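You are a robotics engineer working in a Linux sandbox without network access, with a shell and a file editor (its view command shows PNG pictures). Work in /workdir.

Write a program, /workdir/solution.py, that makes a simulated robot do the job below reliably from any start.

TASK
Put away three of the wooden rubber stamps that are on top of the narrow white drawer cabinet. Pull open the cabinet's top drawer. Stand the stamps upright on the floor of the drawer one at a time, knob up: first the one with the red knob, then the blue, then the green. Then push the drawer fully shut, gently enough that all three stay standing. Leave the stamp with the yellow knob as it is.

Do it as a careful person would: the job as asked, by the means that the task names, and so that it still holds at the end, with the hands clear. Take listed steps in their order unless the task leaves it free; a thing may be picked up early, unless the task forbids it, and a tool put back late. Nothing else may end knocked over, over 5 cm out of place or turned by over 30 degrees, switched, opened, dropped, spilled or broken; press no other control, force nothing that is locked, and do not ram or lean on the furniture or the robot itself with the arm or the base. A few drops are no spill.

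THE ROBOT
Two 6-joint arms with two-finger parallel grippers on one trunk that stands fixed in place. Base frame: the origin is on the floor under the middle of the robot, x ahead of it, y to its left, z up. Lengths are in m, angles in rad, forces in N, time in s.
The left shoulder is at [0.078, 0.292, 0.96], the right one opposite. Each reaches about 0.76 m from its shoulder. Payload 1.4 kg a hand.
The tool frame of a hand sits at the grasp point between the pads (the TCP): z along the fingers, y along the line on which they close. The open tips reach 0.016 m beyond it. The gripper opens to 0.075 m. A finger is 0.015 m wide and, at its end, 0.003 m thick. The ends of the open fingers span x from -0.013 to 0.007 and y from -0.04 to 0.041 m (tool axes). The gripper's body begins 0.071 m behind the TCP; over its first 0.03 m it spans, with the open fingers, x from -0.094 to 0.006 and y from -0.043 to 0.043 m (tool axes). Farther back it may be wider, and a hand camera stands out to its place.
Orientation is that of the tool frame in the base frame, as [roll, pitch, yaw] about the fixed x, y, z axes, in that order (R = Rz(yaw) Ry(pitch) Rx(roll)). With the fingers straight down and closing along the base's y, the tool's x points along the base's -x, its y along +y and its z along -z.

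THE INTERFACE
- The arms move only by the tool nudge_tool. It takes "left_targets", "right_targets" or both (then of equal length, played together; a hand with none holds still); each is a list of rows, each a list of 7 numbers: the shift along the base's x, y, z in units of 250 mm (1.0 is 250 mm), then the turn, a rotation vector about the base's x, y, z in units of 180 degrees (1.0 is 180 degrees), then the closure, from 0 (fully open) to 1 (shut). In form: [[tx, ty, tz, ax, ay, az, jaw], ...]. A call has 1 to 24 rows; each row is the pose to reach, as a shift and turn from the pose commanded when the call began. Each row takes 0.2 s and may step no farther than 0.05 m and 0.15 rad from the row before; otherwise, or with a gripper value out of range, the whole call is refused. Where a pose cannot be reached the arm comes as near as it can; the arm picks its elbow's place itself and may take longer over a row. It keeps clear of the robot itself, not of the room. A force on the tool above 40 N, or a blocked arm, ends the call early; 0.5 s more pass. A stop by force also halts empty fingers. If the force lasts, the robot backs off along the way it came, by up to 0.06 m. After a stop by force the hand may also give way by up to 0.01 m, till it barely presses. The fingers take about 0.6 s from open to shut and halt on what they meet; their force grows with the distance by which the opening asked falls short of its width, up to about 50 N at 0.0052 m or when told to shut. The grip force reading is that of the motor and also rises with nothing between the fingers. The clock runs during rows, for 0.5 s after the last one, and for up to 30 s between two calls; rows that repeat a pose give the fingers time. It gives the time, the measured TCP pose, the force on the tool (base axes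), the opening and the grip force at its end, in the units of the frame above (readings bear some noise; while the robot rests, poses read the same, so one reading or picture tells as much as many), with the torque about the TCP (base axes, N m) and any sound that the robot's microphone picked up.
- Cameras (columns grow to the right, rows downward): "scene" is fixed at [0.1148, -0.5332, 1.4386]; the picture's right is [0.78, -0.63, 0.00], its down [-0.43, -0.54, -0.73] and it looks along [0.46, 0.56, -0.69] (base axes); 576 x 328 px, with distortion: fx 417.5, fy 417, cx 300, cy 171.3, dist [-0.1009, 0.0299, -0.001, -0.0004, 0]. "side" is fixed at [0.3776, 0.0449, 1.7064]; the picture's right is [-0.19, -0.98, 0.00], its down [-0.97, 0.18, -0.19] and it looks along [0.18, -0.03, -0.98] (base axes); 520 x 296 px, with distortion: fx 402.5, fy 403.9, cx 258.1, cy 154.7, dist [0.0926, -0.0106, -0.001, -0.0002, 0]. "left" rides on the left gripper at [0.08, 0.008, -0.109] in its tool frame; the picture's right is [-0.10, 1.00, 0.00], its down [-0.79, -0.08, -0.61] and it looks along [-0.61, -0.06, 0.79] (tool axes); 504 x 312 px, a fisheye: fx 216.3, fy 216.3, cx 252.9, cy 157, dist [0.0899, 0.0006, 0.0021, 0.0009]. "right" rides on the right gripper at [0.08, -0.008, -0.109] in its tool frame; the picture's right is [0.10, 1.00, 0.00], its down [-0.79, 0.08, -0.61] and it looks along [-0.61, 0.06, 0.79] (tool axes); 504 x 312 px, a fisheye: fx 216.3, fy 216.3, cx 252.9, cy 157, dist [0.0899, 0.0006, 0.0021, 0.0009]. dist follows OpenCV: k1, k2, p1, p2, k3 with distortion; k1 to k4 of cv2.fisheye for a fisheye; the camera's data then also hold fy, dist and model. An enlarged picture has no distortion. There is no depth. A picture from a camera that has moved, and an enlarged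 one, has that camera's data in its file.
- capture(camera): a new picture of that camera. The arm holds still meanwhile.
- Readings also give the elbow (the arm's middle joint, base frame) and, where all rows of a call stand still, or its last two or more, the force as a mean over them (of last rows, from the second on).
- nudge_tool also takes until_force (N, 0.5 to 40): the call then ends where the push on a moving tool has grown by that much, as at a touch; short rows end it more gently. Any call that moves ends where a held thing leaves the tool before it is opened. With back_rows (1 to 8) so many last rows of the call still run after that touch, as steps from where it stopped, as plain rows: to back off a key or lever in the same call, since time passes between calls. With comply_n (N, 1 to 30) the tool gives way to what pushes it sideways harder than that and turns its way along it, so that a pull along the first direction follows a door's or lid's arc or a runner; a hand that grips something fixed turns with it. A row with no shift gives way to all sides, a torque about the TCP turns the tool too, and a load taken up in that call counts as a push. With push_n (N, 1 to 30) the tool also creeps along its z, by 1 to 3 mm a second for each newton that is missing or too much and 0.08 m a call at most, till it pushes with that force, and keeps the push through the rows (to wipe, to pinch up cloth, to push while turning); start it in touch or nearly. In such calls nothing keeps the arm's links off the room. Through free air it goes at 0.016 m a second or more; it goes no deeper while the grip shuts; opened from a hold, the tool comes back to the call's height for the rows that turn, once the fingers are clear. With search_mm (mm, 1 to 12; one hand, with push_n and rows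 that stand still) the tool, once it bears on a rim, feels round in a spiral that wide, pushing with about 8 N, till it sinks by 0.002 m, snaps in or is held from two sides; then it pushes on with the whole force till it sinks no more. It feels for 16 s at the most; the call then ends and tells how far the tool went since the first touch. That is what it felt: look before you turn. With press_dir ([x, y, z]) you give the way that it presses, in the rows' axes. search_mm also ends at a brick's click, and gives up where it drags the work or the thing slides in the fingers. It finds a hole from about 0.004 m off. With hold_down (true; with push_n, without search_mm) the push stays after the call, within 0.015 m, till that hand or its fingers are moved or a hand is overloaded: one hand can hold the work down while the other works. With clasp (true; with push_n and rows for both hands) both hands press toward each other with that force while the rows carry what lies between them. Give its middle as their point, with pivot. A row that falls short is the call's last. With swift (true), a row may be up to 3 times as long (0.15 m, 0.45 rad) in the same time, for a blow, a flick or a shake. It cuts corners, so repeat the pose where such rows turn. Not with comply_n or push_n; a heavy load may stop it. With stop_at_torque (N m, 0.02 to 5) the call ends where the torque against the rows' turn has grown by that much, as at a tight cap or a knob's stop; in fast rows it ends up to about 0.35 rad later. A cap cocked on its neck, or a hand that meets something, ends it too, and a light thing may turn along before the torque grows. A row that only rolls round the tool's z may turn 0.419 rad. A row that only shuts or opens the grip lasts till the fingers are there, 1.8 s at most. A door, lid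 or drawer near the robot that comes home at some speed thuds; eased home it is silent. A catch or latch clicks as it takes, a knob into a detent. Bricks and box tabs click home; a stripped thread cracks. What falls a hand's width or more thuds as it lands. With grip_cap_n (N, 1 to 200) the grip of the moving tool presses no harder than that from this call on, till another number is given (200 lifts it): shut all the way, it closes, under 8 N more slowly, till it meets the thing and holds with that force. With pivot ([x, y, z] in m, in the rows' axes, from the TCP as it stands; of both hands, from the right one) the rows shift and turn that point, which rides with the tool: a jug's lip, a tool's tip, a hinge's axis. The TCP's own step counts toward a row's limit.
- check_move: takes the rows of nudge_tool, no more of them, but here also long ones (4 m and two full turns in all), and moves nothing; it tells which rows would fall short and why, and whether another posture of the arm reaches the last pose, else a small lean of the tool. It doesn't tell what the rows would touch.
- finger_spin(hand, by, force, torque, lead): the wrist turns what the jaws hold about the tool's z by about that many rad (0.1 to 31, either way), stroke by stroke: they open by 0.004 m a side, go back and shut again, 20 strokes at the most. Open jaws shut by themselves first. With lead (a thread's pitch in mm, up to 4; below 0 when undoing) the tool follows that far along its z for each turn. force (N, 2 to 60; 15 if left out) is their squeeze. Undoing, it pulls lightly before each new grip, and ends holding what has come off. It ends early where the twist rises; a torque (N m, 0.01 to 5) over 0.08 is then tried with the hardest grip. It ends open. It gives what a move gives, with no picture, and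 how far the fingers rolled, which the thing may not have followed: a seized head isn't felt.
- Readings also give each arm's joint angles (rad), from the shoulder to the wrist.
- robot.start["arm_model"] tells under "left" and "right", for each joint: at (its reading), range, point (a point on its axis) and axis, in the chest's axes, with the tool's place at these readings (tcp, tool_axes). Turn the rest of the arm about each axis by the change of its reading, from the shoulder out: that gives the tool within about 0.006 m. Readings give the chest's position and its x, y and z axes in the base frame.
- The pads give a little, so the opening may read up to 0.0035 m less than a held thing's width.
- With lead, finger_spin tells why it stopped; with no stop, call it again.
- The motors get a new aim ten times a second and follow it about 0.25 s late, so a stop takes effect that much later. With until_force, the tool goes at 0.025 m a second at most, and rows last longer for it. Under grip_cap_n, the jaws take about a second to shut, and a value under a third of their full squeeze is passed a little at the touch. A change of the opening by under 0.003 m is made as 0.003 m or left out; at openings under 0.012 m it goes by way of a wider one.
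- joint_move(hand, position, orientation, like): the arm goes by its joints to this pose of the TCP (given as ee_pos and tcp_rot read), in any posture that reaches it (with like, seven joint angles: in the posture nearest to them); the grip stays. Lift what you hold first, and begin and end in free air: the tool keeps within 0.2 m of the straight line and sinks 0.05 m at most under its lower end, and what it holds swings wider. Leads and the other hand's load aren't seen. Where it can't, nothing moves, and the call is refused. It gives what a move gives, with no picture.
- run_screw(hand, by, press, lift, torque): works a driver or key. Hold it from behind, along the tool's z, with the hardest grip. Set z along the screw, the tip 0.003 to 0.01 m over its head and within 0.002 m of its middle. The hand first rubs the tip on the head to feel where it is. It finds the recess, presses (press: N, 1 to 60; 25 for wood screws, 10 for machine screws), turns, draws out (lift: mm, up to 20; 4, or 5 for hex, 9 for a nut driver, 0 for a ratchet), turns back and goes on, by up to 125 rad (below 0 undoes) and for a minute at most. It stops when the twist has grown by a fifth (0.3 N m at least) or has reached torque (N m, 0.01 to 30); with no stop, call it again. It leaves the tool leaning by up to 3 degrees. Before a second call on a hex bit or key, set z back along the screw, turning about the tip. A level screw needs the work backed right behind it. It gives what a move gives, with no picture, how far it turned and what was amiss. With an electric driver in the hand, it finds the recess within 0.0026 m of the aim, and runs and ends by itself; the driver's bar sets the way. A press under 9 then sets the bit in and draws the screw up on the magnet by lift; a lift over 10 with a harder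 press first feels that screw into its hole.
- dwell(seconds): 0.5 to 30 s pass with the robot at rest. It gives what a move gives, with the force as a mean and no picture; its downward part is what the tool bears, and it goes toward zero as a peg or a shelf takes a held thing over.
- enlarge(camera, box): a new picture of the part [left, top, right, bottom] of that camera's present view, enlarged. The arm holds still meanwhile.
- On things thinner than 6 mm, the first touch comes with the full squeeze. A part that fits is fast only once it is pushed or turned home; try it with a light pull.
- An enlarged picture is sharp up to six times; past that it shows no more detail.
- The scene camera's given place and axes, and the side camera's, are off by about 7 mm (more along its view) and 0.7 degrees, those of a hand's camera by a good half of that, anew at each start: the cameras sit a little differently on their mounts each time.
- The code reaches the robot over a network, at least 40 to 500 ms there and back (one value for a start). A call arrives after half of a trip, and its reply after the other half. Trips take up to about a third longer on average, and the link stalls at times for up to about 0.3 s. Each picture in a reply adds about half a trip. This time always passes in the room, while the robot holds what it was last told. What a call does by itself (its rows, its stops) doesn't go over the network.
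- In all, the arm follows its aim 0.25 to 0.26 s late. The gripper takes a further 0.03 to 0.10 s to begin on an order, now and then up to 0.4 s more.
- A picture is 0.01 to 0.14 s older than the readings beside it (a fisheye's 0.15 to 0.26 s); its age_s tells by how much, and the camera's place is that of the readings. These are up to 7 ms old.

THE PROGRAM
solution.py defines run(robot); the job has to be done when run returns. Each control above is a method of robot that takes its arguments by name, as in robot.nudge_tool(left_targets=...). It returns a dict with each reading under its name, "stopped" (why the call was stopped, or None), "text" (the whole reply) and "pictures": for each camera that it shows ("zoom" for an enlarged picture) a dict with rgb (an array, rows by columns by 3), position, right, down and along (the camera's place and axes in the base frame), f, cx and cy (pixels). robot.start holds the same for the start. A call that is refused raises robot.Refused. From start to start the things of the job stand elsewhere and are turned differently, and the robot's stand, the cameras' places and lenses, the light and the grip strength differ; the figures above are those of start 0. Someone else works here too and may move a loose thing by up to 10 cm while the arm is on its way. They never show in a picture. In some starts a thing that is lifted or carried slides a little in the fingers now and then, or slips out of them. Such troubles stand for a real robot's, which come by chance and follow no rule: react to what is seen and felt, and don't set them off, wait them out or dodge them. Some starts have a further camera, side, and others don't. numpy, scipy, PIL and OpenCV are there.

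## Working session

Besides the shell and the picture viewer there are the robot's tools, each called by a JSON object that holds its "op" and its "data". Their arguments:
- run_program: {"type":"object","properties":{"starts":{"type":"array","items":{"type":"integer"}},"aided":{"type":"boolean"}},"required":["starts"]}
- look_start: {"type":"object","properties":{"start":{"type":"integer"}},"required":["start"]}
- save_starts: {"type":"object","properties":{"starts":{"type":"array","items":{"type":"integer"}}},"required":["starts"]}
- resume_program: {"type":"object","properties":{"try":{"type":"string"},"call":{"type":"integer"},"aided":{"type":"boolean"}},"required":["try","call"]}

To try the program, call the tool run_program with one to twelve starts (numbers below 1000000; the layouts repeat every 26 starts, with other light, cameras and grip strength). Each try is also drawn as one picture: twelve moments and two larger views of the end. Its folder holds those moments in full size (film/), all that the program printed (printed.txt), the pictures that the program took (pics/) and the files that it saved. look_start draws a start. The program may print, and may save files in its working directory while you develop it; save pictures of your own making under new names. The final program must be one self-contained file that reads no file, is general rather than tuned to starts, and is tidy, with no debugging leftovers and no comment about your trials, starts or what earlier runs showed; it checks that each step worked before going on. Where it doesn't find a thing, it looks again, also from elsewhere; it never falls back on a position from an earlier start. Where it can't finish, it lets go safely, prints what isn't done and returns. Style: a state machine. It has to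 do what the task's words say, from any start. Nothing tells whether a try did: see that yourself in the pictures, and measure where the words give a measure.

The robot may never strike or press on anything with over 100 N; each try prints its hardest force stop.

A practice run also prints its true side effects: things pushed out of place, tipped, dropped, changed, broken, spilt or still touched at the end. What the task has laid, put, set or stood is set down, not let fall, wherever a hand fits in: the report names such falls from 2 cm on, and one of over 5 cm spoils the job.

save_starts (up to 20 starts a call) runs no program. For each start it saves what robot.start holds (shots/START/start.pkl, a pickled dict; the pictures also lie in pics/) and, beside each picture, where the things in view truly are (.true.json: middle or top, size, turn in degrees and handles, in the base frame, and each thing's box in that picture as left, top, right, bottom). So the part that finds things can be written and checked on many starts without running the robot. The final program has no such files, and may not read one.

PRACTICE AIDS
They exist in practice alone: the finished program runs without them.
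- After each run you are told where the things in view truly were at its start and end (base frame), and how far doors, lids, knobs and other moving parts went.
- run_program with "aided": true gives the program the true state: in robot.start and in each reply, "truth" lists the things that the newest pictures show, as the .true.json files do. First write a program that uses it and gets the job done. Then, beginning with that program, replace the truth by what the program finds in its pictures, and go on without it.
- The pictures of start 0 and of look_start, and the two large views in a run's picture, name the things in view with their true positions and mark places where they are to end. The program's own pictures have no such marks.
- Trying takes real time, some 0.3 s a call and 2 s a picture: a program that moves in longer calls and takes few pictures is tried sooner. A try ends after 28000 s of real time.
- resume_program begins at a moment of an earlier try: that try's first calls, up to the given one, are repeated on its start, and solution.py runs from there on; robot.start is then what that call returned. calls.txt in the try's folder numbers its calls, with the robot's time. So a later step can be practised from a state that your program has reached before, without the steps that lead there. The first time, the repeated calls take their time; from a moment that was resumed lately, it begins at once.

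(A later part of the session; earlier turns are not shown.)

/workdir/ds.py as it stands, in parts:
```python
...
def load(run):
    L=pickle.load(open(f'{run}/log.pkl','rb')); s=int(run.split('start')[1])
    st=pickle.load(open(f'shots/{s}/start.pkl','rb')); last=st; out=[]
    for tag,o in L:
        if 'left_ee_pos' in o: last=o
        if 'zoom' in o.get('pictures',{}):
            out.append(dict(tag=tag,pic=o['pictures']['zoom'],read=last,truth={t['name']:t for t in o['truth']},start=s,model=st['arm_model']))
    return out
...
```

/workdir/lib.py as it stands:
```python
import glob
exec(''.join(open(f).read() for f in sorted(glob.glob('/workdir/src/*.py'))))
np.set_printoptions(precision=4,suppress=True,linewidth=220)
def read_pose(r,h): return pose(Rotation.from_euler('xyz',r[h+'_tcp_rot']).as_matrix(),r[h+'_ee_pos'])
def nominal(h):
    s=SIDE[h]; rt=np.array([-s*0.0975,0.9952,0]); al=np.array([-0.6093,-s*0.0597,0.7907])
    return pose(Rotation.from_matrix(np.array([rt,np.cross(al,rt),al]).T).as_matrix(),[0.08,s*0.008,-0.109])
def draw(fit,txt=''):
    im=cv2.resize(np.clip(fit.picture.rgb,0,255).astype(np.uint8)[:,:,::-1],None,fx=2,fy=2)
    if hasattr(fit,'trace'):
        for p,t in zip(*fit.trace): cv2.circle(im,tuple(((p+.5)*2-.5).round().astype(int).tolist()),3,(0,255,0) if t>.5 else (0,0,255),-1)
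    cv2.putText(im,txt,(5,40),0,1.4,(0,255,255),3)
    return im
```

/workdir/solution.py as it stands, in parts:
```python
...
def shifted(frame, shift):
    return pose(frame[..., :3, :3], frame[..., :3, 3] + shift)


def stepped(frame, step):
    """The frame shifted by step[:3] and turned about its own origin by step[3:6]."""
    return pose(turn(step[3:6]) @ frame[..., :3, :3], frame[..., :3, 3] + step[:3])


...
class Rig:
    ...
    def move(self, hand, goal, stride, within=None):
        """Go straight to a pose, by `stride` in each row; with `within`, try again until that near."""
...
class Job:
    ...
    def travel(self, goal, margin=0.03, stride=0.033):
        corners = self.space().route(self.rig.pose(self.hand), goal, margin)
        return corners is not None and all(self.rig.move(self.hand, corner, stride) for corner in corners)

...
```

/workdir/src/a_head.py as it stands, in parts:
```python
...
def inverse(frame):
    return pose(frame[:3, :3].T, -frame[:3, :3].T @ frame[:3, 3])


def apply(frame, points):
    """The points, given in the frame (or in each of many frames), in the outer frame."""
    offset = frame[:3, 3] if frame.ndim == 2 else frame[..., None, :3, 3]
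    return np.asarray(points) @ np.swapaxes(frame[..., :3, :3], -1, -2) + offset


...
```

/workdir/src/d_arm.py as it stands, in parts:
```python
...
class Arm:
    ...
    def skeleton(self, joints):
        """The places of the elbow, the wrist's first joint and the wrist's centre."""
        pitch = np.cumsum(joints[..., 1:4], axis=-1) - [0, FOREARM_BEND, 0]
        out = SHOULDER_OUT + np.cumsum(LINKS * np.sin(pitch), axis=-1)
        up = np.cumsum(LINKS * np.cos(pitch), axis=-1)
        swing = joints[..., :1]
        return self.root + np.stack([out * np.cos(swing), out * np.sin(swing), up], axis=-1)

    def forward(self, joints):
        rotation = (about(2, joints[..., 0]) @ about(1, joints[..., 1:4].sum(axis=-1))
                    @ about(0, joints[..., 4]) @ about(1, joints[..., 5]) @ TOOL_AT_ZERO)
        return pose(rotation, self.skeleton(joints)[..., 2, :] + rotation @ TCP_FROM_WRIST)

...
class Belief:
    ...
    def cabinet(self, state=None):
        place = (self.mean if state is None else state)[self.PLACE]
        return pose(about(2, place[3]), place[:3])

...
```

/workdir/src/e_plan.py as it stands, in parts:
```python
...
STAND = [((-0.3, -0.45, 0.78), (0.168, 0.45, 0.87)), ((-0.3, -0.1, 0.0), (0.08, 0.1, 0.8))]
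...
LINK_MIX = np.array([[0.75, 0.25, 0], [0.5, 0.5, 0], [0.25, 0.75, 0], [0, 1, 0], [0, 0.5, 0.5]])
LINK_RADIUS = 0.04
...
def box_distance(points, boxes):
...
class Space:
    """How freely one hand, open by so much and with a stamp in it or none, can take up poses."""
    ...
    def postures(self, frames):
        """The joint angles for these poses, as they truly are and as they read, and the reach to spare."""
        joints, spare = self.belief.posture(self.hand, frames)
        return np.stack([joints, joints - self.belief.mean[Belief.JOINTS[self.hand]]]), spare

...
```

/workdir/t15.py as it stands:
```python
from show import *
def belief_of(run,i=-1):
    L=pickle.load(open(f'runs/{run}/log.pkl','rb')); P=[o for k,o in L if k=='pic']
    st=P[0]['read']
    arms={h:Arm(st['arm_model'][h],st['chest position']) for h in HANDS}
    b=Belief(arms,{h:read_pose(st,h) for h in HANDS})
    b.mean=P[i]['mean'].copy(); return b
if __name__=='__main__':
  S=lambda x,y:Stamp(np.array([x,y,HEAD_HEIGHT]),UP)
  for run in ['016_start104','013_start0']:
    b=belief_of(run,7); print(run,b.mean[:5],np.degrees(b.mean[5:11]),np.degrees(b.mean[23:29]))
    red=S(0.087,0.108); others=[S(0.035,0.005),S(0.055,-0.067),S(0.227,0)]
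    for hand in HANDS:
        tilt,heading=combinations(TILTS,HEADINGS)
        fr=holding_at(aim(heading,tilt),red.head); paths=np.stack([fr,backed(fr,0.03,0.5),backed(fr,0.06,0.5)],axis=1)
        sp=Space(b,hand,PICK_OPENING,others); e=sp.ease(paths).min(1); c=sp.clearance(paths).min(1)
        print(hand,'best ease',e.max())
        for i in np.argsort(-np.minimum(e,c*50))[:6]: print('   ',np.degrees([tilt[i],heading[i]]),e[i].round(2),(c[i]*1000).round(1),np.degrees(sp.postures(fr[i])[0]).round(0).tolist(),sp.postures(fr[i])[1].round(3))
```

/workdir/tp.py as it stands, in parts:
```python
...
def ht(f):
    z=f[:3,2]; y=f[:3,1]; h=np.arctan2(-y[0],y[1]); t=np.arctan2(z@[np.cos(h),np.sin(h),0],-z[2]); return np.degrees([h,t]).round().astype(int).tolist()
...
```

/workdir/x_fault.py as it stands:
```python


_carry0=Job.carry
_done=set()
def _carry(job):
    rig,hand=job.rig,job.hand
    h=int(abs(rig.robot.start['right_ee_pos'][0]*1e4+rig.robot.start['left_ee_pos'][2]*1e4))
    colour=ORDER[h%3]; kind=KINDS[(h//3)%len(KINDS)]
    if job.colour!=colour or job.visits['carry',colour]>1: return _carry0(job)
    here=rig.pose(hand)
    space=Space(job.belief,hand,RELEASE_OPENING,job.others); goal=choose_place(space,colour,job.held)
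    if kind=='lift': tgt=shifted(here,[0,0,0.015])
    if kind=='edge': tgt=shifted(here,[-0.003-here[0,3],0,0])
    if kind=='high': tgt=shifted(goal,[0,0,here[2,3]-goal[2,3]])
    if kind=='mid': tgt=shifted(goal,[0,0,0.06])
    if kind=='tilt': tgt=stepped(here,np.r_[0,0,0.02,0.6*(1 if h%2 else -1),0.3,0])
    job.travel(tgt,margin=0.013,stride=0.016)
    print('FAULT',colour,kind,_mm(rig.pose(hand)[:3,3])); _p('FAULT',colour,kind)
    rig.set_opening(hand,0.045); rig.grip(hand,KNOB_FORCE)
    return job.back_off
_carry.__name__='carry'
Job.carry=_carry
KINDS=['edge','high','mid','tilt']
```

```bash
cd /workdir; export OMP_NUM_THREADS=1; python tp.py | tail -32; python - <<'EOF'
from t15 import *
b=belief_of('015_start19',-5); print(np.degrees(b.arms['left'].limits).round(), b.mean[:5]); print(belief_of('015_start22',-5).mean[:5])
EOF
```

```text
015_start19 [0.05, 0.05] 0 None(1s)
015_start19 [0.05, 0.05] 45 None(2s)
015_start19 [0.05, 0.05] 90 None(0s)
015_start19 [0.05, 0.05] 135 l[-30, 48]->[-135, -42][-110, 60, -102] lean15 r4 (1.1s)
015_start19 [0.05, 0.05] 180 l[0, 60]->[30, -21][-170, 60, -103] lean9 r4 (1.8s)
015_start19 [0.05, 0.05] 225 r[45, 60]->[-75, -30][-140, 60, -104] lean0 r4 (1.8s)
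015_start19 [0.05, 0.05] 270 None(0s)
015_start19 [0.05, 0.05] 315 None(1s)
015_start19 [-0.06, 0.0] 0 None(2s)
015_start19 [-0.06, 0.0] 45 None(2s)
015_start19 [-0.06, 0.0] 90 l[-75, 24]->[-135, -52][-110, 60, -101] lean21 r2 (1.9s)
015_start19 [-0.06, 0.0] 135 l[-60, 36]->[-135, -54][-80, 60, -102] lean15 r2 (1.2s)
015_start19 [-0.06, 0.0] 180 l[0, 30]->[-135, -46][-110, 60, -103] lean14 r3 (1.9s)
015_start19 [-0.06, 0.0] 225 r[60, 48]->[-75, -42][-170, 60, -102] lean15 r2 (1.9s)
015_start19 [-0.06, 0.0] 270 r[90, 54]->[-75, -36][-170, 60, -104] lean0 r2 (1.9s)
015_start19 [-0.06, 0.0] 315 None(1s)
015_start22 [0.05, 0.05] 0 None(3s)
015_start22 [0.05, 0.05] 45 None(2s)
015_start22 [0.05, 0.05] 90 None(0s)
015_start22 [0.05, 0.05] 135 l[-30, 48]->[60, -33][-110, 30, -102] lean17 r3 (1.5s)
015_start22 [0.05, 0.05] 180 r[0, 66]->[-60, -24][-170, 60, -104] lean0 r4 (2.5s)
015_start22 [0.05, 0.05] 225 r[45, 60]->[-60, -30][-170, 60, -104] lean0 r4 (2.6s)
015_start22 [0.05, 0.05] 270 r[75, 54]->[-60, -36][-140, 60, -102] lean15 r3 (1.2s)
015_start22 [0.05, 0.05] 315 None(1s)
015_start22 [-0.06, 0.0] 0 None(2s)
015_start22 [-0.06, 0.0] 45 None(3s)
015_start22 [-0.06, 0.0] 90 l[-90, 24]->[-135, -52][-60, 60, -103] lean14 r2 (2.6s)
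015_start22 [-0.06, 0.0] 135 l[-60, 36]->[-135, -54][-46, 60, -102] lean15 r2 (1.6s)
015_start22 [-0.06, 0.0] 180 l[0, 18]->[-135, -58][-60, 60, -103] lean14 r4 (2.7s)
015_start22 [-0.06, 0.0] 225 r[60, 48]->[-60, -42][-170, 60, -102] lean15 r2 (2.6s)
015_start22 [-0.06, 0.0] 270 r[90, 54]->[-60, -36][-170, 60, -104] lean0 r2 (2.6s)
015_start22 [-0.06, 0.0] 315 None(3s)
[[-148.  173.]
 [ -88.  118.]
 [   2.  175.]
 [ -88.   88.]
 [   2.  178.]
 [-118.  118.]] [ 0.596   0.0217  0.6201 -0.0097  0.2672]
[ 0.541   0.0265  0.6202 -0.0061  0.231 ]
```

```bash
cd /workdir; python - <<'EOF'
s=open('x_fault.py').read()
s=s.replace("""    job.travel(tgt,""","""    if kind=='low': tgt=stepped(shifted(goal,[-0.02,0,0.02]),np.r_[0,0,0,0.0,-0.65,0])
    if kind=='lowside': tgt=stepped(shifted(goal,[-0.03,0,0.025]),np.r_[0,0,0,0.5*np.sign(goal[1,3]+0.001),-0.45,0])
    if kind=='toplow': tgt=stepped(shifted(here,[0.01,0,0.0]),np.r_[0,0,0,0.0,-0.65,0])
    if kind.startswith('low'): job.travel(shifted(goal,[-0.02,0,0.05]),margin=0.013,stride=0.016); rig.move(hand,shifted(tgt,[0,0,0.0]),0.01)
    else: job.travel(tgt,""").replace("KINDS=['edge','high','mid','tilt']","KINDS=['low','lowside','tilt','lift']")
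s=s.replace("stepped(shifted(goal,[-0.02,0,0.02]),np.r_[0,0,0,0.0,-0.65,0])","stepped(shifted(goal,[-0.05,0,0.005]),np.r_[0,0,0,0.0,0.6,0])")
s=s.replace("np.sign(goal[1,3]+0.001),-0.45,0]","np.sign(goal[1,3]+0.001),0.2,0]").replace("[-0.03,0,0.025]","[-0.04,0,0.012]")
open('x_fault.py','w').write(s)
EOF
cat src/*.py dev.py x_fault.py > solution.py; python -c "import solution"
```

```text
(no output)
```

{"op": "run_program", "data": {"starts": [7,8,9,10,11,12]}}

```text
start 7: the program ran to its end; ended at 346 s after 173 calls; force stops 2, the hardest at 40 N; side effects: none; picture: runs/021_start7/film.png
truly, at the start (base frame, m): top drawer middle [0.715, 0.08, 0.537], slid to 0.0 (shut 0.0, open 0.315); thanks stamp middle [0.685, 0.112, 0.648], turned 6.0 degrees; for you stamp middle [0.621, 0.049, 0.648], turned 13.0 degrees; hello stamp middle [0.638, -0.038, 0.648], turned 58.0 degrees; green-backed scouring sponge middle [0.53, 0.325, 0.756]; wooden gift tag middle [0.41, 0.455, 0.741], turned -85.0 degrees; paint brush middle [0.58, 0.396, 0.745], turned 3.0 degrees; wooden plaque middle [0.54, 0.485, 0.743], turned -86.0 degrees; paint pot lid middle [0.67, 0.335, 0.776], turned -90.0 degrees; wooden gift tag middle [0.415, 0.55, 0.741], turned -96.0 degrees; paint pot middle [0.67, 0.335, 0.76], turned -90.0 degrees
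truly, at the end (base frame, m): top drawer middle [0.715, 0.08, 0.537], slid to 0.0 (shut 0.0, open 0.315); thanks stamp middle [0.812, 0.141, 0.543], turned 43.0 degrees; for you stamp middle [0.794, 0.078, 0.543], turned 28.0 degrees; hello stamp middle [0.769, 0.021, 0.543], turned 64.0 degrees; wooden gift tag middle [0.41, 0.455, 0.741], turned -85.0 degrees; green-backed scouring sponge middle [0.53, 0.325, 0.756]; wooden gift tag middle [0.415, 0.55, 0.741], turned -96.0 degrees; wooden plaque middle [0.54, 0.485, 0.743], turned -86.0 degrees; paint brush middle [0.58, 0.396, 0.745], turned 3.0 degrees; paint pot lid middle [0.67, 0.335, 0.776], turned -90.0 degrees; paint pot middle [0.67, 0.335, 0.76], turned -90.0 degrees; eraser middle [0.55, 0.61, 0.745], turned -22.0 degrees; paper folding stick middle [0.435, 0.675, 0.743], turned -4.0 degrees; glue stick cap middle [0.555, 0.685, 0.816], turned -90.0 degrees
truly, parts that move: top drawer slides from 0 (shut) to 315 (open) mm: 0 at the start, 0 to 255.2 on the way, 0 at the end; second drawer slides from 0 (shut) to 315 (open) mm: 0 at the start, 0 to 0 on the way, 0 at the end; third drawer slides from 0 (shut) to 315 (open) mm: 0 at the start, 0 to 0 on the way, 0 at the end; fourth drawer slides from 0 (shut) to 315 (open) mm: 0 at the start, 0 to 0 on the way, 0 at the end; gold ink pad lid turns from 0 (shut) to 120 (open) degrees: -0 at the start, -0 to -0 on the way, -0 at the end; fifth drawer slides from 0 (shut) to 315 (open) mm: 0 at the start, 0 to 0 on the way, 0 at the end
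FAULT green lowside [-118.7 -51.2 -0.4]
The red, blue and green stamps stand in the top drawer, and it is shut.

start 8: the program ran to its end; ended at 281 s after 166 calls; force stops 0; side effects: none; picture: runs/021_start8/film.png
truly, at the start (base frame, m): top drawer middle [0.715, 0.08, 0.537], slid to 0.0 (shut 0.0, open 0.315); thanks stamp middle [0.665, 0.193, 0.648], turned 175.0 degrees; for you stamp middle [0.617, 0.136, 0.648], turned 58.0 degrees; hello stamp middle [0.638, 0.002, 0.648], turned -101.0 degrees; green-backed scouring sponge middle [0.53, 0.325, 0.756]; wooden gift tag middle [0.41, 0.455, 0.741], turned -85.0 degrees; paint brush middle [0.58, 0.396, 0.745], turned 3.0 degrees; wooden plaque middle [0.54, 0.485, 0.743], turned -86.0 degrees; paint pot lid middle [0.67, 0.335, 0.776], turned -90.0 degrees; wooden gift tag middle [0.415, 0.55, 0.741], turned -96.0 degrees; paint pot middle [0.67, 0.335, 0.76], turned -90.0 degrees; eraser middle [0.55, 0.61, 0.745], turned -22.0 degrees; rinsing jar middle [0.77, 0.335, 0.782], turned -90.0 degrees; gold ink pad lid middle [0.74, 0.467, 0.755], turned to -0.0 degrees (shut 0.0, open 120.0); gold ink pad middle [0.744, 0.467, 0.746], turned -90.0 degrees; paper folding stick middle [0.435, 0.675, 0.743], turned -4.0 degrees
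truly, at the end (base frame, m): top drawer middle [0.715, 0.08, 0.537], slid to 0.0 (shut 0.0, open 0.315); thanks stamp middle [0.807, 0.139, 0.543], turned -170.0 degrees; for you stamp middle [0.774, 0.078, 0.543], turned 52.0 degrees; hello stamp middle [0.807, 0.02, 0.543], turned -131.0 degrees; wooden gift tag middle [0.41, 0.455, 0.741], turned -85.0 degrees; green-backed scouring sponge middle [0.53, 0.325, 0.756]; wooden gift tag middle [0.415, 0.55, 0.741], turned -96.0 degrees; wooden plaque middle [0.54, 0.485, 0.743], turned -86.0 degrees; paint brush middle [0.58, 0.396, 0.745], turned 3.0 degrees; paint pot lid middle [0.67, 0.335, 0.776], turned -90.0 degrees; paint pot middle [0.67, 0.335, 0.76], turned -90.0 degrees; eraser middle [0.55, 0.61, 0.745], turned -22.0 degrees; paper folding stick middle [0.435, 0.675, 0.743], turned -4.0 degrees; glue stick cap middle [0.555, 0.685, 0.816], turned -90.0 degrees
truly, parts that move: top drawer slides from 0 (shut) to 315 (open) mm: 0 at the start, 0 to 253.7 on the way, 0 at the end; gold ink pad lid turns from 0 (shut) to 120 (open) degrees: -0 at the start, -0 to -0 on the way, -0 at the end; second drawer slides from 0 (shut) to 315 (open) mm: 0 at the start, 0 to 0 on the way, 0 at the end; third drawer slides from 0 (shut) to 315 (open) mm: 0 at the start, 0 to 0 on the way, 0 at the end; fourth drawer slides from 0 (shut) to 315 (open) mm: 0 at the start, 0 to 0 on the way, 0 at the end; fifth drawer slides from 0 (shut) to 315 (open) mm: 0 at the start, 0 to 0 on the way, 0 at the end
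FAULT blue lift [17.2 55.4 72.3]
The red, blue and green stamps stand in the top drawer, and it is shut.

start 9: the program ran to its end; ended at 275 s after 161 calls; force stops 0; side effects: none; picture: runs/021_start9/film.png
truly, at the start (base frame, m): top drawer middle [0.715, 0.03, 0.537], slid to 0.0 (shut 0.0, open 0.315); thanks stamp middle [0.63, 0.08, 0.648], turned 76.0 degrees; for you stamp middle [0.676, -0.028, 0.648], turned 61.0 degrees; hello stamp middle [0.641, -0.098, 0.648], turned 12.0 degrees; green-backed scouring sponge middle [0.53, 0.275, 0.756]; wooden gift tag middle [0.41, 0.405, 0.741], turned -85.0 degrees; paint brush middle [0.58, 0.346, 0.745], turned 3.0 degrees; wooden plaque middle [0.54, 0.435, 0.743], turned -86.0 degrees; wooden gift tag middle [0.415, 0.5, 0.741], turned -96.0 degrees; paint pot lid middle [0.67, 0.285, 0.776], turned -90.0 degrees; paint pot middle [0.67, 0.285, 0.76], turned -90.0 degrees
truly, at the end (base frame, m): top drawer middle [0.714, 0.03, 0.537], slid to 0.0001 (shut 0.0, open 0.315); thanks stamp middle [0.812, 0.087, 0.543], turned 113.0 degrees; for you stamp middle [0.782, 0.028, 0.543], turned 48.0 degrees; hello stamp middle [0.814, -0.03, 0.543], turned -19.0 degrees; wooden gift tag middle [0.41, 0.405, 0.741], turned -85.0 degrees; wooden gift tag middle [0.415, 0.5, 0.741], turned -96.0 degrees; green-backed scouring sponge middle [0.53, 0.275, 0.756]; wooden plaque middle [0.54, 0.435, 0.743], turned -86.0 degrees; paint brush middle [0.58, 0.346, 0.745], turned 3.0 degrees; paper folding stick middle [0.435, 0.625, 0.743], turned -4.0 degrees; eraser middle [0.55, 0.56, 0.745], turned -22.0 degrees; paint pot lid middle [0.67, 0.285, 0.776], turned -90.0 degrees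; paint pot middle [0.67, 0.285, 0.76], turned -90.0 degrees; glue stick cap middle [0.555, 0.635, 0.816], turned -90.0 degrees; glue stick middle [0.555, 0.635, 0.778], turned -90.0 degrees
truly, parts that move: top drawer slides from 0 (shut) to 315 (open) mm: 0 at the start, 0 to 258.7 on the way, 0.1 at the end; second drawer slides from 0 (shut) to 315 (open) mm: 0 at the start, 0 to 0 on the way, 0 at the end; third drawer slides from 0 (shut) to 315 (open) mm: 0 at the start, 0 to 0 on the way, 0 at the end; fourth drawer slides from 0 (shut) to 315 (open) mm: 0 at the start, 0 to 0 on the way, 0 at the end; gold ink pad lid turns from 0 (shut) to 120 (open) degrees: -0 at the start, -0 to -0 on the way, -0 at the end
FAULT red lift [25.6 52.8 70.1]
The red, blue and green stamps stand in the top drawer, and it is shut.

start 10: the program ran to its end; ended at 283 s after 166 calls; force stops 0; side effects: none; picture: runs/021_start10/film.png
truly, at the start (base frame, m): top drawer middle [0.665, 0.03, 0.537], slid to 0.0 (shut 0.0, open 0.315); thanks stamp middle [0.611, 0.093, 0.648], turned 95.0 degrees; for you stamp middle [0.644, 0.02, 0.648], turned -76.0 degrees; hello stamp middle [0.596, -0.066, 0.648], turned -165.0 degrees; green-backed scouring sponge middle [0.48, 0.275, 0.756]; paint brush middle [0.53, 0.346, 0.745], turned 3.0 degrees; paint pot lid middle [0.62, 0.285, 0.776], turned -90.0 degrees; wooden gift tag middle [0.36, 0.405, 0.741], turned -85.0 degrees; paint pot middle [0.62, 0.285, 0.76], turned -90.0 degrees; wooden plaque middle [0.49, 0.435, 0.743], turned -86.0 degrees; wooden gift tag middle [0.365, 0.5, 0.741], turned -96.0 degrees; rinsing jar middle [0.72, 0.285, 0.782], turned -90.0 degrees; gold ink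 pad lid middle [0.69, 0.417, 0.755], turned to -0.0 degrees (shut 0.0, open 120.0); gold ink pad middle [0.694, 0.417, 0.746], turned -90.0 degrees; eraser middle [0.5, 0.56, 0.745], turned -22.0 degrees; cup of clean water middle [0.787, 0.338, 0.77], turned -90.0 degrees
truly, at the end (base frame, m): top drawer middle [0.664, 0.03, 0.537], slid to 0.0004 (shut 0.0, open 0.315); thanks stamp middle [0.73, 0.092, 0.543], turned 133.0 degrees; for you stamp middle [0.637, 0.032, 0.543], turned -38.0 degrees; hello stamp middle [0.734, -0.026, 0.543], turned 150.0 degrees; wooden gift tag middle [0.36, 0.405, 0.741], turned -85.0 degrees; green-backed scouring sponge middle [0.48, 0.275, 0.756]; wooden gift tag middle [0.365, 0.5, 0.741], turned -96.0 degrees; wooden plaque middle [0.49, 0.435, 0.743], turned -86.0 degrees; paint brush middle [0.53, 0.346, 0.745], turned 3.0 degrees; paint pot lid middle [0.62, 0.285, 0.776], turned -90.0 degrees; eraser middle [0.5, 0.56, 0.745], turned -22.0 degrees; paint pot middle [0.62, 0.285, 0.76], turned -90.0 degrees; paper folding stick middle [0.385, 0.625, 0.743], turned -4.0 degrees; glue stick cap middle [0.505, 0.635, 0.816], turned -90.0 degrees; glue stick middle [0.505, 0.635, 0.778], turned -90.0 degrees; gold ink pad lid middle [0.69, 0.417, 0.755], turned to -0.0 degrees (shut 0.0, open 120.0)
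truly, parts that move: top drawer slides from 0 (shut) to 315 (open) mm: 0 at the start, 0 to 229 on the way, 0.4 at the end; gold ink pad lid turns from 0 (shut) to 120 (open) degrees: -0 at the start, -0 to -0 on the way, -0 at the end; second drawer slides from 0 (shut) to 315 (open) mm: 0 at the start, 0 to 0 on the way, 0 at the end; third drawer slides from 0 (shut) to 315 (open) mm: 0 at the start, 0 to 0 on the way, 0 at the end; fourth drawer slides from 0 (shut) to 315 (open) mm: 0 at the start, 0 to 0 on the way, 0 at the end
FAULT blue tilt [92.9 -7.8 57.0]
The red, blue and green stamps stand in the top drawer, and it is shut.

start 11: the program ran to its end; ended at 169 s after 107 calls; force stops 0; side effects: stamp thanks tipped; picture: runs/021_start11/film.png
truly, at the start (base frame, m): top drawer middle [0.715, 0.03, 0.537], slid to 0.0 (shut 0.0, open 0.315); thanks stamp middle [0.696, 0.106, 0.648], turned -126.0 degrees; for you stamp middle [0.661, 0.037, 0.648], turned 53.0 degrees; hello stamp middle [0.691, -0.034, 0.648], turned -45.0 degrees; green-backed scouring sponge middle [0.53, 0.275, 0.756]; wooden gift tag middle [0.41, 0.405, 0.741], turned -85.0 degrees; paint brush middle [0.58, 0.346, 0.745], turned 3.0 degrees; wooden plaque middle [0.54, 0.435, 0.743], turned -86.0 degrees; paint pot lid middle [0.67, 0.285, 0.776], turned -90.0 degrees; paint pot middle [0.67, 0.285, 0.76], turned -90.0 degrees; wooden gift tag middle [0.415, 0.5, 0.741], turned -96.0 degrees; rinsing jar middle [0.77, 0.285, 0.782], turned -90.0 degrees; eraser middle [0.55, 0.56, 0.745], turned -22.0 degrees; gold ink pad lid middle [0.74, 0.417, 0.755], turned to -0.0 degrees (shut 0.0, open 120.0); gold ink pad middle [0.744, 0.417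, 0.746], turned -90.0 degrees; paper folding stick middle [0.435, 0.625, 0.743], turned -4.0 degrees
truly, at the end (base frame, m): top drawer middle [0.457, 0.03, 0.537], slid to 0.2577 (shut 0.0, open 0.315); thanks stamp middle [0.515, 0.086, 0.527], turned -94.0 degrees; top drawer inside top [0.53, 0.03, 0.516], turned -90.0 degrees; for you stamp middle [0.661, 0.037, 0.648], turned 53.0 degrees; hello stamp middle [0.691, -0.034, 0.648], turned -45.0 degrees; wooden gift tag middle [0.41, 0.405, 0.741], turned -85.0 degrees; wooden gift tag middle [0.415, 0.5, 0.741], turned -96.0 degrees; green-backed scouring sponge middle [0.53, 0.275, 0.756]; wooden plaque middle [0.54, 0.435, 0.743], turned -86.0 degrees; paint brush middle [0.58, 0.346, 0.745], turned 3.0 degrees; paper folding stick middle [0.435, 0.625, 0.743], turned -4.0 degrees; eraser middle [0.55, 0.56, 0.745], turned -22.0 degrees; paint pot lid middle [0.67, 0.285, 0.776], turned -90.0 degrees; paint pot middle [0.67, 0.285, 0.76], turned -90.0 degrees; glue stick cap middle [0.555, 0.635, 0.816], turned -90.0 degrees; glue stick middle [0.555, 0.635, 0.778], turned -90.0 degrees
truly, parts that move: top drawer slides from 0 (shut) to 315 (open) mm: 0 at the start, 0 to 257.7 on the way, 257.7 at the end; gold ink pad lid turns from 0 (shut) to 120 (open) degrees: -0 at the start, -0 to -0 on the way, -0 at the end; second drawer slides from 0 (shut) to 315 (open) mm: 0 at the start, 0 to 0 on the way, 0 at the end; third drawer slides from 0 (shut) to 315 (open) mm: 0 at the start, 0 to 0 on the way, 0 at the end; fourth drawer slides from 0 (shut) to 315 (open) mm: 0 at the start, 0 to 0 on the way, 0 at the end
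FAULT red low [-100.3 59.1 -60.8]
Stopped, as the red stamp was not found. Not done: putting the red stamp away, putting the blue stamp away, putting the green stamp away, shutting the drawer on all three.

start 12: the program ran to its end; ended at 329 s after 164 calls; force stops 0; side effects: none; picture: runs/021_start12/film.png
truly, at the start (base frame, m): top drawer middle [0.715, 0.08, 0.537], slid to 0.0 (shut 0.0, open 0.315); thanks stamp middle [0.682, 0.162, 0.648], turned -76.0 degrees; for you stamp middle [0.639, 0.044, 0.648], turned -53.0 degrees; hello stamp middle [0.678, -0.031, 0.648], turned -175.0 degrees; green-backed scouring sponge middle [0.53, 0.325, 0.756]; wooden gift tag middle [0.41, 0.455, 0.741], turned -85.0 degrees; paint brush middle [0.58, 0.396, 0.745], turned 3.0 degrees; paint pot lid middle [0.67, 0.335, 0.776], turned -90.0 degrees; paint pot middle [0.67, 0.335, 0.76], turned -90.0 degrees; wooden plaque middle [0.54, 0.485, 0.743], turned -86.0 degrees; wooden gift tag middle [0.415, 0.55, 0.741], turned -96.0 degrees
truly, at the end (base frame, m): top drawer middle [0.715, 0.08, 0.537], slid to 0.0 (shut 0.0, open 0.315); thanks stamp middle [0.81, 0.139, 0.543], turned -42.0 degrees; for you stamp middle [0.774, 0.08, 0.543], turned -8.0 degrees; hello stamp middle [0.796, 0.02, 0.543], turned 147.0 degrees; wooden gift tag middle [0.41, 0.455, 0.741], turned -85.0 degrees; green-backed scouring sponge middle [0.53, 0.325, 0.756]; wooden gift tag middle [0.415, 0.55, 0.741], turned -96.0 degrees; wooden plaque middle [0.54, 0.485, 0.743], turned -86.0 degrees; paint brush middle [0.58, 0.396, 0.745], turned 3.0 degrees; paint pot lid middle [0.67, 0.335, 0.776], turned -90.0 degrees; paint pot middle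 [0.67, 0.335, 0.76], turned -90.0 degrees; eraser middle [0.55, 0.61, 0.745], turned -22.0 degrees; paper folding stick middle [0.435, 0.675, 0.743], turned -4.0 degrees; glue stick cap middle [0.555, 0.685, 0.816], turned -90.0 degrees
truly, parts that move: top drawer slides from 0 (shut) to 315 (open) mm: 0 at the start, 0 to 257.4 on the way, 0 at the end; second drawer slides from 0 (shut) to 315 (open) mm: 0 at the start, 0 to 0 on the way, 0 at the end; third drawer slides from 0 (shut) to 315 (open) mm: 0 at the start, 0 to 0 on the way, 0 at the end; fourth drawer slides from 0 (shut) to 315 (open) mm: 0 at the start, 0 to 0 on the way, 0 at the end; gold ink pad lid turns from 0 (shut) to 120 (open) degrees: -0 at the start, -0 to -0 on the way, -0 at the end
FAULT red lift [84.4 85.5 77.7]
The red, blue and green stamps stand in the top drawer, and it is shut.
```

```bash
cd /workdir; export OMP_NUM_THREADS=1; python sm.py 021 | cut -c1-260; awk '/FAULT/{f=1} f' runs/021_start11/log.txt | grep -E "LOOK|seen" | cut -c1-120 | head -12;  N=$(awk '/FAULT/{f=1} f' runs/021_start11/log.txt | grep LOOK | head -8 | awk '{print $1}' | sed -n '1p;3p;6p' | paste -sd,); python show.py 021_start11:$N
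```

```text
021_start10 {'locate': 7, 'plan_pick': 4, 'approach': 4, 'grasp': 4, 'back_off': 4} F {'pull_drawer': 20} C {'approach': 2, 'grasp': 0}
      locate: moved b [102.4 -12.2  44.7] -> [ 31.8 -26.8  10.2]
021_start11 {'take_handle': 1, 'release_handle': 1, 'gauge_drawer': 1, 'locate': 2, 'plan_pick': 1, 'approach': 1, 'grasp': 1, 'back_off': 1} F {'pull_drawer': 27} C {}
021_start12 {'locate': 7, 'plan_pick': 4, 'approach': 4, 'grasp': 4, 'back_off': 4} F {'push_drawer': 27} C {'back_off': 5}
021_start7 {'take_handle': 3, 'release_handle': 3, 'gauge_drawer': 3, 'locate': 7, 'plan_pick': 4, 'approach': 4, 'grasp': 4, 'back_off': 4} F {'push_drawer': 34} C {'take_handle': 7, 'grasp': -2, 'back_off': 6}
      grasp:104 t211.9 l n18 at[-118.7 -51.2 -0.4] F[1 2 1] w0.0193 c6  STOP stopped in row 7 (left hand): the force on the tool passed its limit at 40 N (the readings are from after
      locate: moved g [-118.9  -55.6  -59. ] -> [-72.6 -58.9 -58.2]
      take_handle:142 LOOK r ok=False sup0.39 n88 ch[0.5 0.0 0.2 0.0] [-0.1  0.1 -0. ] slide0.264
      take_handle:144 t290.7 r n4 at[-300.0 2.3 -56.6] F[ 0  0 -2] w0.0361 c9  STOP stopped in row 4 (right hand): the force on the tool passed its limit at 40 N (the readings are from aft
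021_start8 {'locate': 7, 'plan_pick': 4, 'approach': 4, 'grasp': 4, 'back_off': 4} F {'pull_drawer': 22} C {'take_handle': -1}
021_start9 {'locate': 7, 'plan_pick': 4, 'approach': 4, 'grasp': 4, 'back_off': 4} F {'pull_drawer': 25} C {}
   63 LOOK l ok=True sup0.92 n278 ch[-0.8 1.0 -0.1 -0.8] [-0.  -0.2 -0.2] slide0.260
   seen b:[66.3 5.1 45.4] ax[-0. -0.  1.] m0.97 s5.8
   66 LOOK l ok=True sup0.95 n334 ch[-0.1 -0.1 -0.5 0.0] [ 0.  -0.  -0.1] slide0.260
   seen b:[64.1 6.6 45.5] ax[-0.  0.  1.] m0.95 s2.1 g:[94.5 -64.8 45.4] ax[-0. -0.  1.] m0.97 s2.5 y:[166.0 -0.3 45.4] 
   69 LOOK l ok=True sup0.84 n311 ch[0.7 1.4 0.6 0.0] [ 0.1 -0.1  0.2] slide0.260
   seen b:[66.7 5.5 45.3] ax[-0.   -0.01  1.  ] m0.96 s5.1 g:[96.8 -66.3 45.4] ax[-0. -0.  1.] m0.97 s6.0
   72 LOOK l ok=True sup0.96 n223 ch[-0.2 -0.9 -0.2 -0.0] [-0.   0.1 -0.2] slide0.260
   seen b:[64.2 6.2 45.4] ax[-0.   -0.01  1.  ] m0.96 s1.8 g:[94.3 -65.2 45.5] ax[ 0. -0.  1.] m0.98 s2.2 y:[166.9 -0.7 
   75 LOOK l ok=True sup0.71 n409 ch[-1.0 1.8 2.1 -0.6] [-0.1  0.1  0. ] slide0.260
   seen
   78 LOOK l ok=True sup0.90 n320 ch[1.6 -1.0 -0.8 -0.1] [-0.4 -0.4 -0.1] slide0.260
   seen
```

View /workdir/v/s.png

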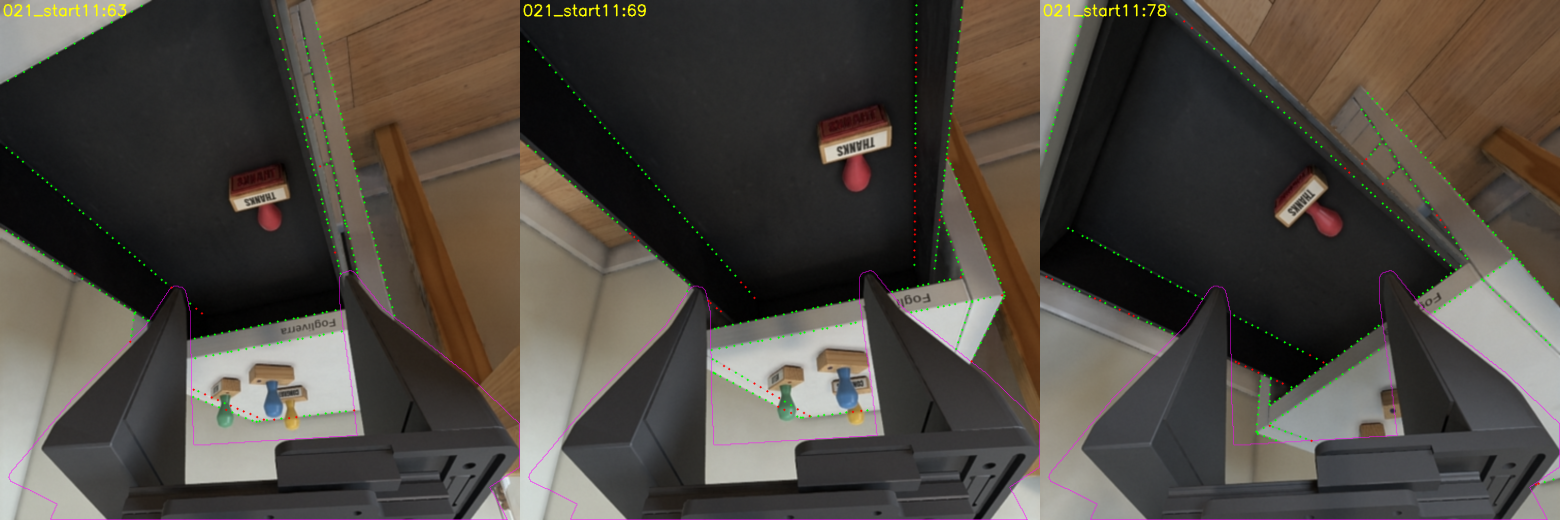

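```bash
cd /workdir; export OMP_NUM_THREADS=1; awk '/== check_stamps/{f=1} f' runs/021_start7/log.txt | cut -c1-220 | head -44; echo; awk '/== check_stamps/{f=1} f' runs/021_start8/log.txt | cut -c1-220 | head -20; python show.py 021_start7:139,142
```

```text
== check_stamps None left 
== take_handle None left Haul(hand='right', lean=np.float64(0.6283185307179586), pitches=[np.float64(0.7853981633974483), np.float64(0.20943951023931956)], width=np.float64(0.2700000000000001))
   135 t273.4 l n8 d[12.8 114.9 206.9] at[-142.0 59.0 260.2] F[-3  1 -3] w0.0748 c136  
      miss [-2.0 -1.0 0.2] [0.1 0.2 0.4]
   136 t275.9 l n7 d[-125.6 200.6 63.7] at[-268.4 256.9 331.5] F[4 0 0] w0.0748   
   137 t280.7 r n18 d[-40.5 406.4 -341.6] at[-309.1 -2.9 -1.9] F[-3 -4  5] w0.0361 c19  
      miss [2.0 -2.9 -3.2] [-0.2  0.2 -0.5]
      CREEP [0.2 0.7 -0.7]
   139 LOOK r ok=True sup0.57 n133 ch[4.9 -1.2 -2.3 0.1] [-0.3  0.1  0.1] slide0.264
   140 t284.9 r n3 d[-7.1 0.7 -35.5] at[-313.3 -0.4 -38.3] F[ 0 -2  4] w0.0361 c7  
      miss [-2.1 -0.4 -1.6] [-0.5  0.  -0.1]
   142 LOOK r ok=False sup0.39 n88 ch[0.5 0.0 0.2 0.0] [-0.1  0.1 -0. ] slide0.264
   143 t288.6 r n1 d[2.5 0.9 -5.4] at[-311.5 0.9 -44.3] F[-1  0  4] w0.0361 c9  
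      miss [-0.8 0.9 -1.7] [-0.1 -0.2  0.3]
   144 t290.7 r n4 d[6.6 -0.9 -25.5] at[-300.0 2.3 -56.6] F[ 0  0 -2] w0.0361 c9  STOP stopped in row 4 (right hand): the force on the tool passed its limit at 40 N (the readings are from after the stop); the commanded p
      miss [5.0 2.3 11.4] [ 0.3 -1.3 -0.6]
== release_handle None right 
   145 t291.9 r n1 d[-0.0 -0.0 0.0] at[-300.0 2.3 -56.6] F[ 0  0 -2] w0.0361 c9  
   146 t294.4 r n7 d[-7.0 1.0 73.5] at[-306.9 5.7 15.7] F[ 2  2 -4] w0.0361 c16  
== gauge_drawer None right 
   148 LOOK r ok=True sup0.71 n126 ch[-0.9 -0.0 -1.3 -31.2] [-0.1  0.2  0.2] slide0.233
== take_handle None right Haul(hand='right', lean=np.float64(0.6283185307179586), pitches=[np.float64(0.7853981633974483), np.float64(0.20943951023931956)], width=np.float64(0.2700000000000001))
   149 t298.3 r n1 d[27.4 -6.4 -19.9] at[-280.5 1.5 2.7] F[-2 -2  5] w0.0361 c28  
      miss [1.5 1.5 1.9] [ 0.3 -0.1 -0.1]
   151 LOOK r ok=True sup0.75 n136 ch[-1.8 0.4 0.5 -1.0] [ 0.  -0.   0.2] slide0.232
   152 t302.5 r n3 d[1.9 -1.5 -39.7] at[-281.2 -0.6 -35.7] F[-2 -2  3] w0.0361 c25  
      miss [-0.1 -0.6 1.5] [-0.3  0.1  0.2]
   154 LOOK r ok=True sup0.83 n93 ch[0.1 -0.6 0.4 0.0] [-0.1  0.1 -0. ] slide0.232
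   155 t306.5 r n2 d[-1.2 2.1 -8.0] at[-281.4 0.4 -43.9] F[-1 -1  2] w0.0361 c25  
      miss [-0.8 0.4 -0.7] [ 0.   0.1 -0.1]
   156 t308.3 r n4 d[7.6 -1.1 -25.3] at[-273.2 -0.4 -68.7] F[-1  0  3] w0.0361 c13  
      miss [-0.3 -0.4 -0.7] [-0.2 -0.2 -0. ]
   157 t311.4 r n2 d[0.0 0.0 0.0] at[-272.2 0.5 -68.3] F[-1 -1  3] w0.0123 c24 {'grip_cap_n': 14} 
== push_drawer None right 
   158 t316.4 r n20 d[196.7 -0.7 -2.7] at[-77.9 -1.0 -71.5] F[-5 -4  8] w0.0118 c0  
   159 t318.3 r n4 d[8.0 0.2 0.0] at[-69.8 -0.9 -71.3] F[-6 -4  6] w0.0115 c0 {'grip_cap_n': 50} 
   160 t320.1 r n4 d[8.0 0.2 0.0] at[-62.3 -1.1 -71.3] F[-7 -4  7] w0.0115 c0 {'grip_cap_n': 50} 
   161 t322.0 r n4 d[8.0 0.2 0.0] at[-52.1 -1.1 -71.4] F[-6 -4  6] w0.0115 c0 {'grip_cap_n': 50} 
   162 t323.6 r n2 d[4.0 0.1 0.0] at[-49.2 -0.7 -71.3] F[-3 -1  3] w0.0115 c0 {'grip_cap_n': 50} 
   163 t325.0 r n2 d[4.0 0.1 0.0] at[-43.1 -0.9 -71.5] F[-2 -2  4] w0.0115 c0 {'grip_cap_n': 50} 
   164 t326.4 r n2 d[4.0 0.1 0.0] at[-38.9 -0.6 -71.2] F[2 3 0] w0.0115 c0 {'grip_cap_n': 50} 
   165 t327.9 r n2 d[4.0 0.1 0.0] at[-36.2 -0.6 -71.9] F[-7 -5  8] w0.0115 c0 {'grip_cap_n': 50}  heard: click
   166 t329.3 r n2 d[4.0 0.1 0.0] at[-34.9 -0.7 -72.4] F[-22 -16  20] w0.0115 c0 {'grip_cap_n': 50} 
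== release_handle None right 

== check_stamps None left 
== take_handle None left Haul(hand='right', lean=np.float64(0.3839724354387525), pitches=[np.float64(0.7853981633974483), np.float64(0.15707963267948966)], width=np.float64(0.26000000000000006))
   141 t235.5 l n8 d[-25.0 112.7 217.3] at[-138.7 57.8 263.0] F[ 0 -1 -2] w0.075 c139  
      miss [1.3 -2.2 3.0] [-0.2 -0.2  0.5]
   142 t237.6 l n7 d[-133.6 193.1 64.3] at[-268.7 248.2 333.5] F[ 3 -1  0] w0.075   
   143 t241.8 r n17 d[-55.4 434.9 -322.9] at[-303.9 -1.1 -2.3] F[1 0 3] w0.0361 c14  
      miss [-1.6 -1.1 -4.0] [-0.8  0.1 -0.4]
   145 LOOK r ok=True sup0.76 n139 ch[2.9 -4.9 -1.2 0.1] [-0.3  0.3  0.1] slide0.257
   146 t245.0 r n3 d[-3.3 8.0 -35.5] at[-303.6 1.2 -39.6] F[-1 -4  4] w0.0361 c3  
      miss [-1.2 1.2 -3.2] [-0.7  0.4  0.3]
   148 LOOK r ok=True sup0.69 n109 ch[0.6 0.3 1.2 0.0] [-0. -0.  0.] slide0.257
   149 t247.8 r n1 d[1.2 -7.8 -9.7] at[-302.7 -1.2 -46.9] F[1 1 1] w0.0361 c0  
   150 t248.7 r n1 d[1.4 5.4 10.2] at[-305.8 -3.5 -47.8] F[ 2  3 -3] w0.0361 c-1  
   151 t249.9 r n2 d[5.1 7.0 7.4] at[-302.8 -0.9 -43.9] F[ 0  1 -2] w0.0361 c1  
      miss [-0.8 -0.9 -1.6] [-0.1  0.2 -0.1]
   152 t251.6 r n4 d[2.4 -5.3 -35.0] at[-298.1 3.0 -66.5] F[-2 -1  4] w0.0361 c4  
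      miss [-0.3 3.0 1.5] [ 0.5 -0.1  0. ]
   153 t254.4 r n2 d[0.0 0.0 0.0] at[-296.3 4.4 -65.9] F[-1  2  1] w0.0125 c5 {'grip_cap_n': 14} 
== push_drawer None right 
   154 t259.7 r n23 d[223.5 -7.6 7.9] at[-76.9 -2.3 -69.4] F[-5 -5  7] w0.0119 c0  
```

View /workdir/v/s.png

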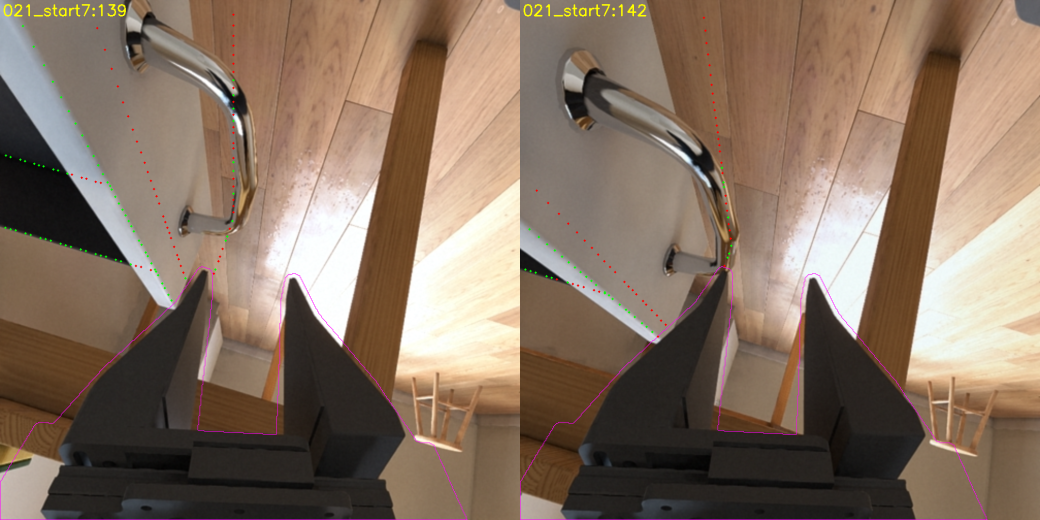

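```bash
cd /workdir; export OMP_NUM_THREADS=1; cat > t19.py <<'EOF'
from tp import *
def closest(run,n):
    L=pickle.load(open(f'runs/{run}/log.pkl','rb')); P=[o for k,o in L if k=='pic']; o=[o for k,o in L if k=='nudge' and o['n']==n][0]
    i=max(i for i,p in enumerate(P) if p['n']<n); b=belief_of(run,min(i+1,len(P)-1)); b.mean[4]=P[i]['slide']
    h=o['hand']; sp=Space(b,h,o[h+'_gripper_width'],[]); fr=o['pose']
    joints=sp.postures(fr)[0]; links=LINK_MIX@sp.arm.skeleton(joints)
    print(run,n,ht(fr),'links-stand',(box_distance(links,STAND)-LINK_RADIUS).min(0).round(3))
    d=(box_distance(apply(sp.arm.forward(joints),sp.balls[:,:3]),STAND)-sp.balls[:,3]); k=np.unravel_index(d.argmin(),d.shape); print('  hand-stand',d.min().round(3),k,sp.balls[k[1]])
    for j,bx in enumerate(sp.boxes):
        d=box_distance(apply(fr,sp.balls[:,:3]),[bx])-sp.balls[:,3]
        dl=box_distance(apply(inverse(b.cabinet()),links[0]),[bx])-LINK_RADIUS
        if min(d.min(),dl.min())<0.015: print('  box',j,d.min().round(4),sp.balls[d.argmin()],dl.min().round(3))
if __name__=='__main__':
  for a in sys.argv[1:]:
    r,n=a.split(':'); closest(r,int(n))
EOF
python t19.py 021_start8:150 021_start8:152 021_start7:140; grep -h -E " c[0-7] " runs/018_start4[23]/log.txt | cut -c1-100 | head; grep -n -E " c[0-7] " runs/018_start130/log.txt | cut -c1-100 | head -20
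```

```text
   125 t192.5 r n4 d[5.1 0.0 -25.5] at[-303.5 3.3 -68.8] F[-1 -2  5] w0.0364 c7  
   127 t200.6 r n23 d[228.5 -6.6 0.0] at[-78.8 1.2 -70.5] F[-6 -3  5] w0.012 c0  
   128 t202.0 r n4 d[8.0 0.1 0.0] at[-69.7 1.2 -70.4] F[-6 -3  6] w0.0114 c0 {'grip_cap_n': 50} 
   129 t203.5 r n4 d[8.0 0.1 0.0] at[-61.0 1.0 -70.5] F[-5 -4  6] w0.0114 c0 {'grip_cap_n': 50} 
   130 t204.9 r n4 d[8.0 0.1 0.0] at[-51.5 1.0 -70.3] F[-2  0  2] w0.0114 c0 {'grip_cap_n': 50} 
   131 t206.5 r n4 d[8.0 0.1 0.0] at[-41.7 3.2 -70.7] F[-5 -5  5] w0.0112 c0 {'grip_cap_n': 50}  hea
   132 t207.5 r n2 d[4.0 0.0 0.0] at[-38.9 1.2 -70.6] F[-9 -7  8] w0.0114 c0 {'grip_cap_n': 50} 
   133 t208.6 r n2 d[0.6 5.5 3.7] at[-39.9 2.6 -70.6] F[-13 -11  13] w0.0114 c0  
   134 t209.8 r n2 d[0.0 0.0 0.0] at[-38.6 3.5 -69.6] F[-4 -3  3] w0.0364 c0  
   125 t225.9 r n2 d[0.3 0.9 -6.9] at[-267.4 1.4 -42.4] F[ 0 -2  2] w0.0357 c5  
52:   43 t70.9 l n3 d[2.7 -1.5 -73.4] at[34.9 115.3 75.7] F[-9  3  5] w0.0461 c7  
183:   117 t180.8 r n6 d[-0.2 -2.6 -16.6] at[-50.3 -61.2 -65.7] F[-1  0  2] w0.0197 c4  
186:   118 t182.1 r n2 d[0.0 0.0 0.0] at[-50.7 -60.6 -65.4] F[-2 -2  4] w0.0377 c4  
212:   135 t212.2 r n22 d[215.9 5.2 -3.4] at[-77.0 2.7 -71.6] F[-5 -1  6] w0.0118 c0  
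213:   136 t213.7 r n4 d[8.0 0.2 0.0] at[-70.2 2.8 -71.9] F[-11  -5  10] w0.0113 c0 {'grip_cap_n': 5
214:   137 t215.1 r n4 d[8.0 0.2 0.0] at[-61.4 2.8 -72.3] F[-12  -5  11] w0.0113 c0 {'grip_cap_n': 5
215:   138 t216.6 r n4 d[8.0 0.2 0.0] at[-53.4 3.4 -72.0] F[-7 -2  6] w0.0113 c0 {'grip_cap_n': 50} 
216:   139 t218.0 r n4 d[8.0 0.2 0.0] at[-44.3 3.7 -72.6] F[-5  0  3] w0.0113 c3 {'grip_cap_n': 50} 
217:   140 t219.0 r n2 d[4.0 0.1 0.0] at[-39.1 3.9 -72.7] F[-2  0  2] w0.0113 c3 {'grip_cap_n': 50} 
218:   141 t220.1 r n2 d[4.0 0.1 0.0] at[-34.9 4.2 -72.8] F[ 3  3 -1] w0.0113 c4 {'grip_cap_n': 50} 
219:   142 t221.1 r n2 d[4.0 0.1 0.0] at[-31.8 4.6 -73.6] F[-2  2  1] w0.0113 c6 {'grip_cap_n': 50} 
220:   143 t222.2 r n2 d[4.0 0.1 0.0] at[-29.3 5.4 -75.0] F[-11  -4   8] w0.0113 c6 {'grip_cap_n': 5
222:   144 t223.2 r n2 d[-3.4 6.5 -0.3] at[-29.7 6.0 -75.1] F[-8 -3  5] w0.0113 c7  
223:   145 t224.5 r n2 d[0.0 0.0 0.0] at[-28.3 6.9 -73.1] F[-5 -2  4] w0.0363 c2  Traceback (most recent call last):
  File "/workdir/t19.py", line 15, in <module>
    r,n=a.split(':'); closest(r,int(n))
                      ~~~~~~~^^^^^^^^^^
  File "/workdir/t19.py", line 4, in closest
    i=max(i for i,p in enumerate(P) if p['n']<n); b=belief_of(run,min(i+1,len(P)-1)); b.mean[4]=P[i]['slide']
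                                                    ~~~~~~~~~^^^^^^^^^^^^^^^^^^^^^^^
  File "/workdir/t15.py", line 5, in belief_of
    arms={h:Arm(st['arm_model'][h],st['chest position']) for h in HANDS}
                ~~^^^^^^^^^^^^^
KeyError: 'arm_model'
```

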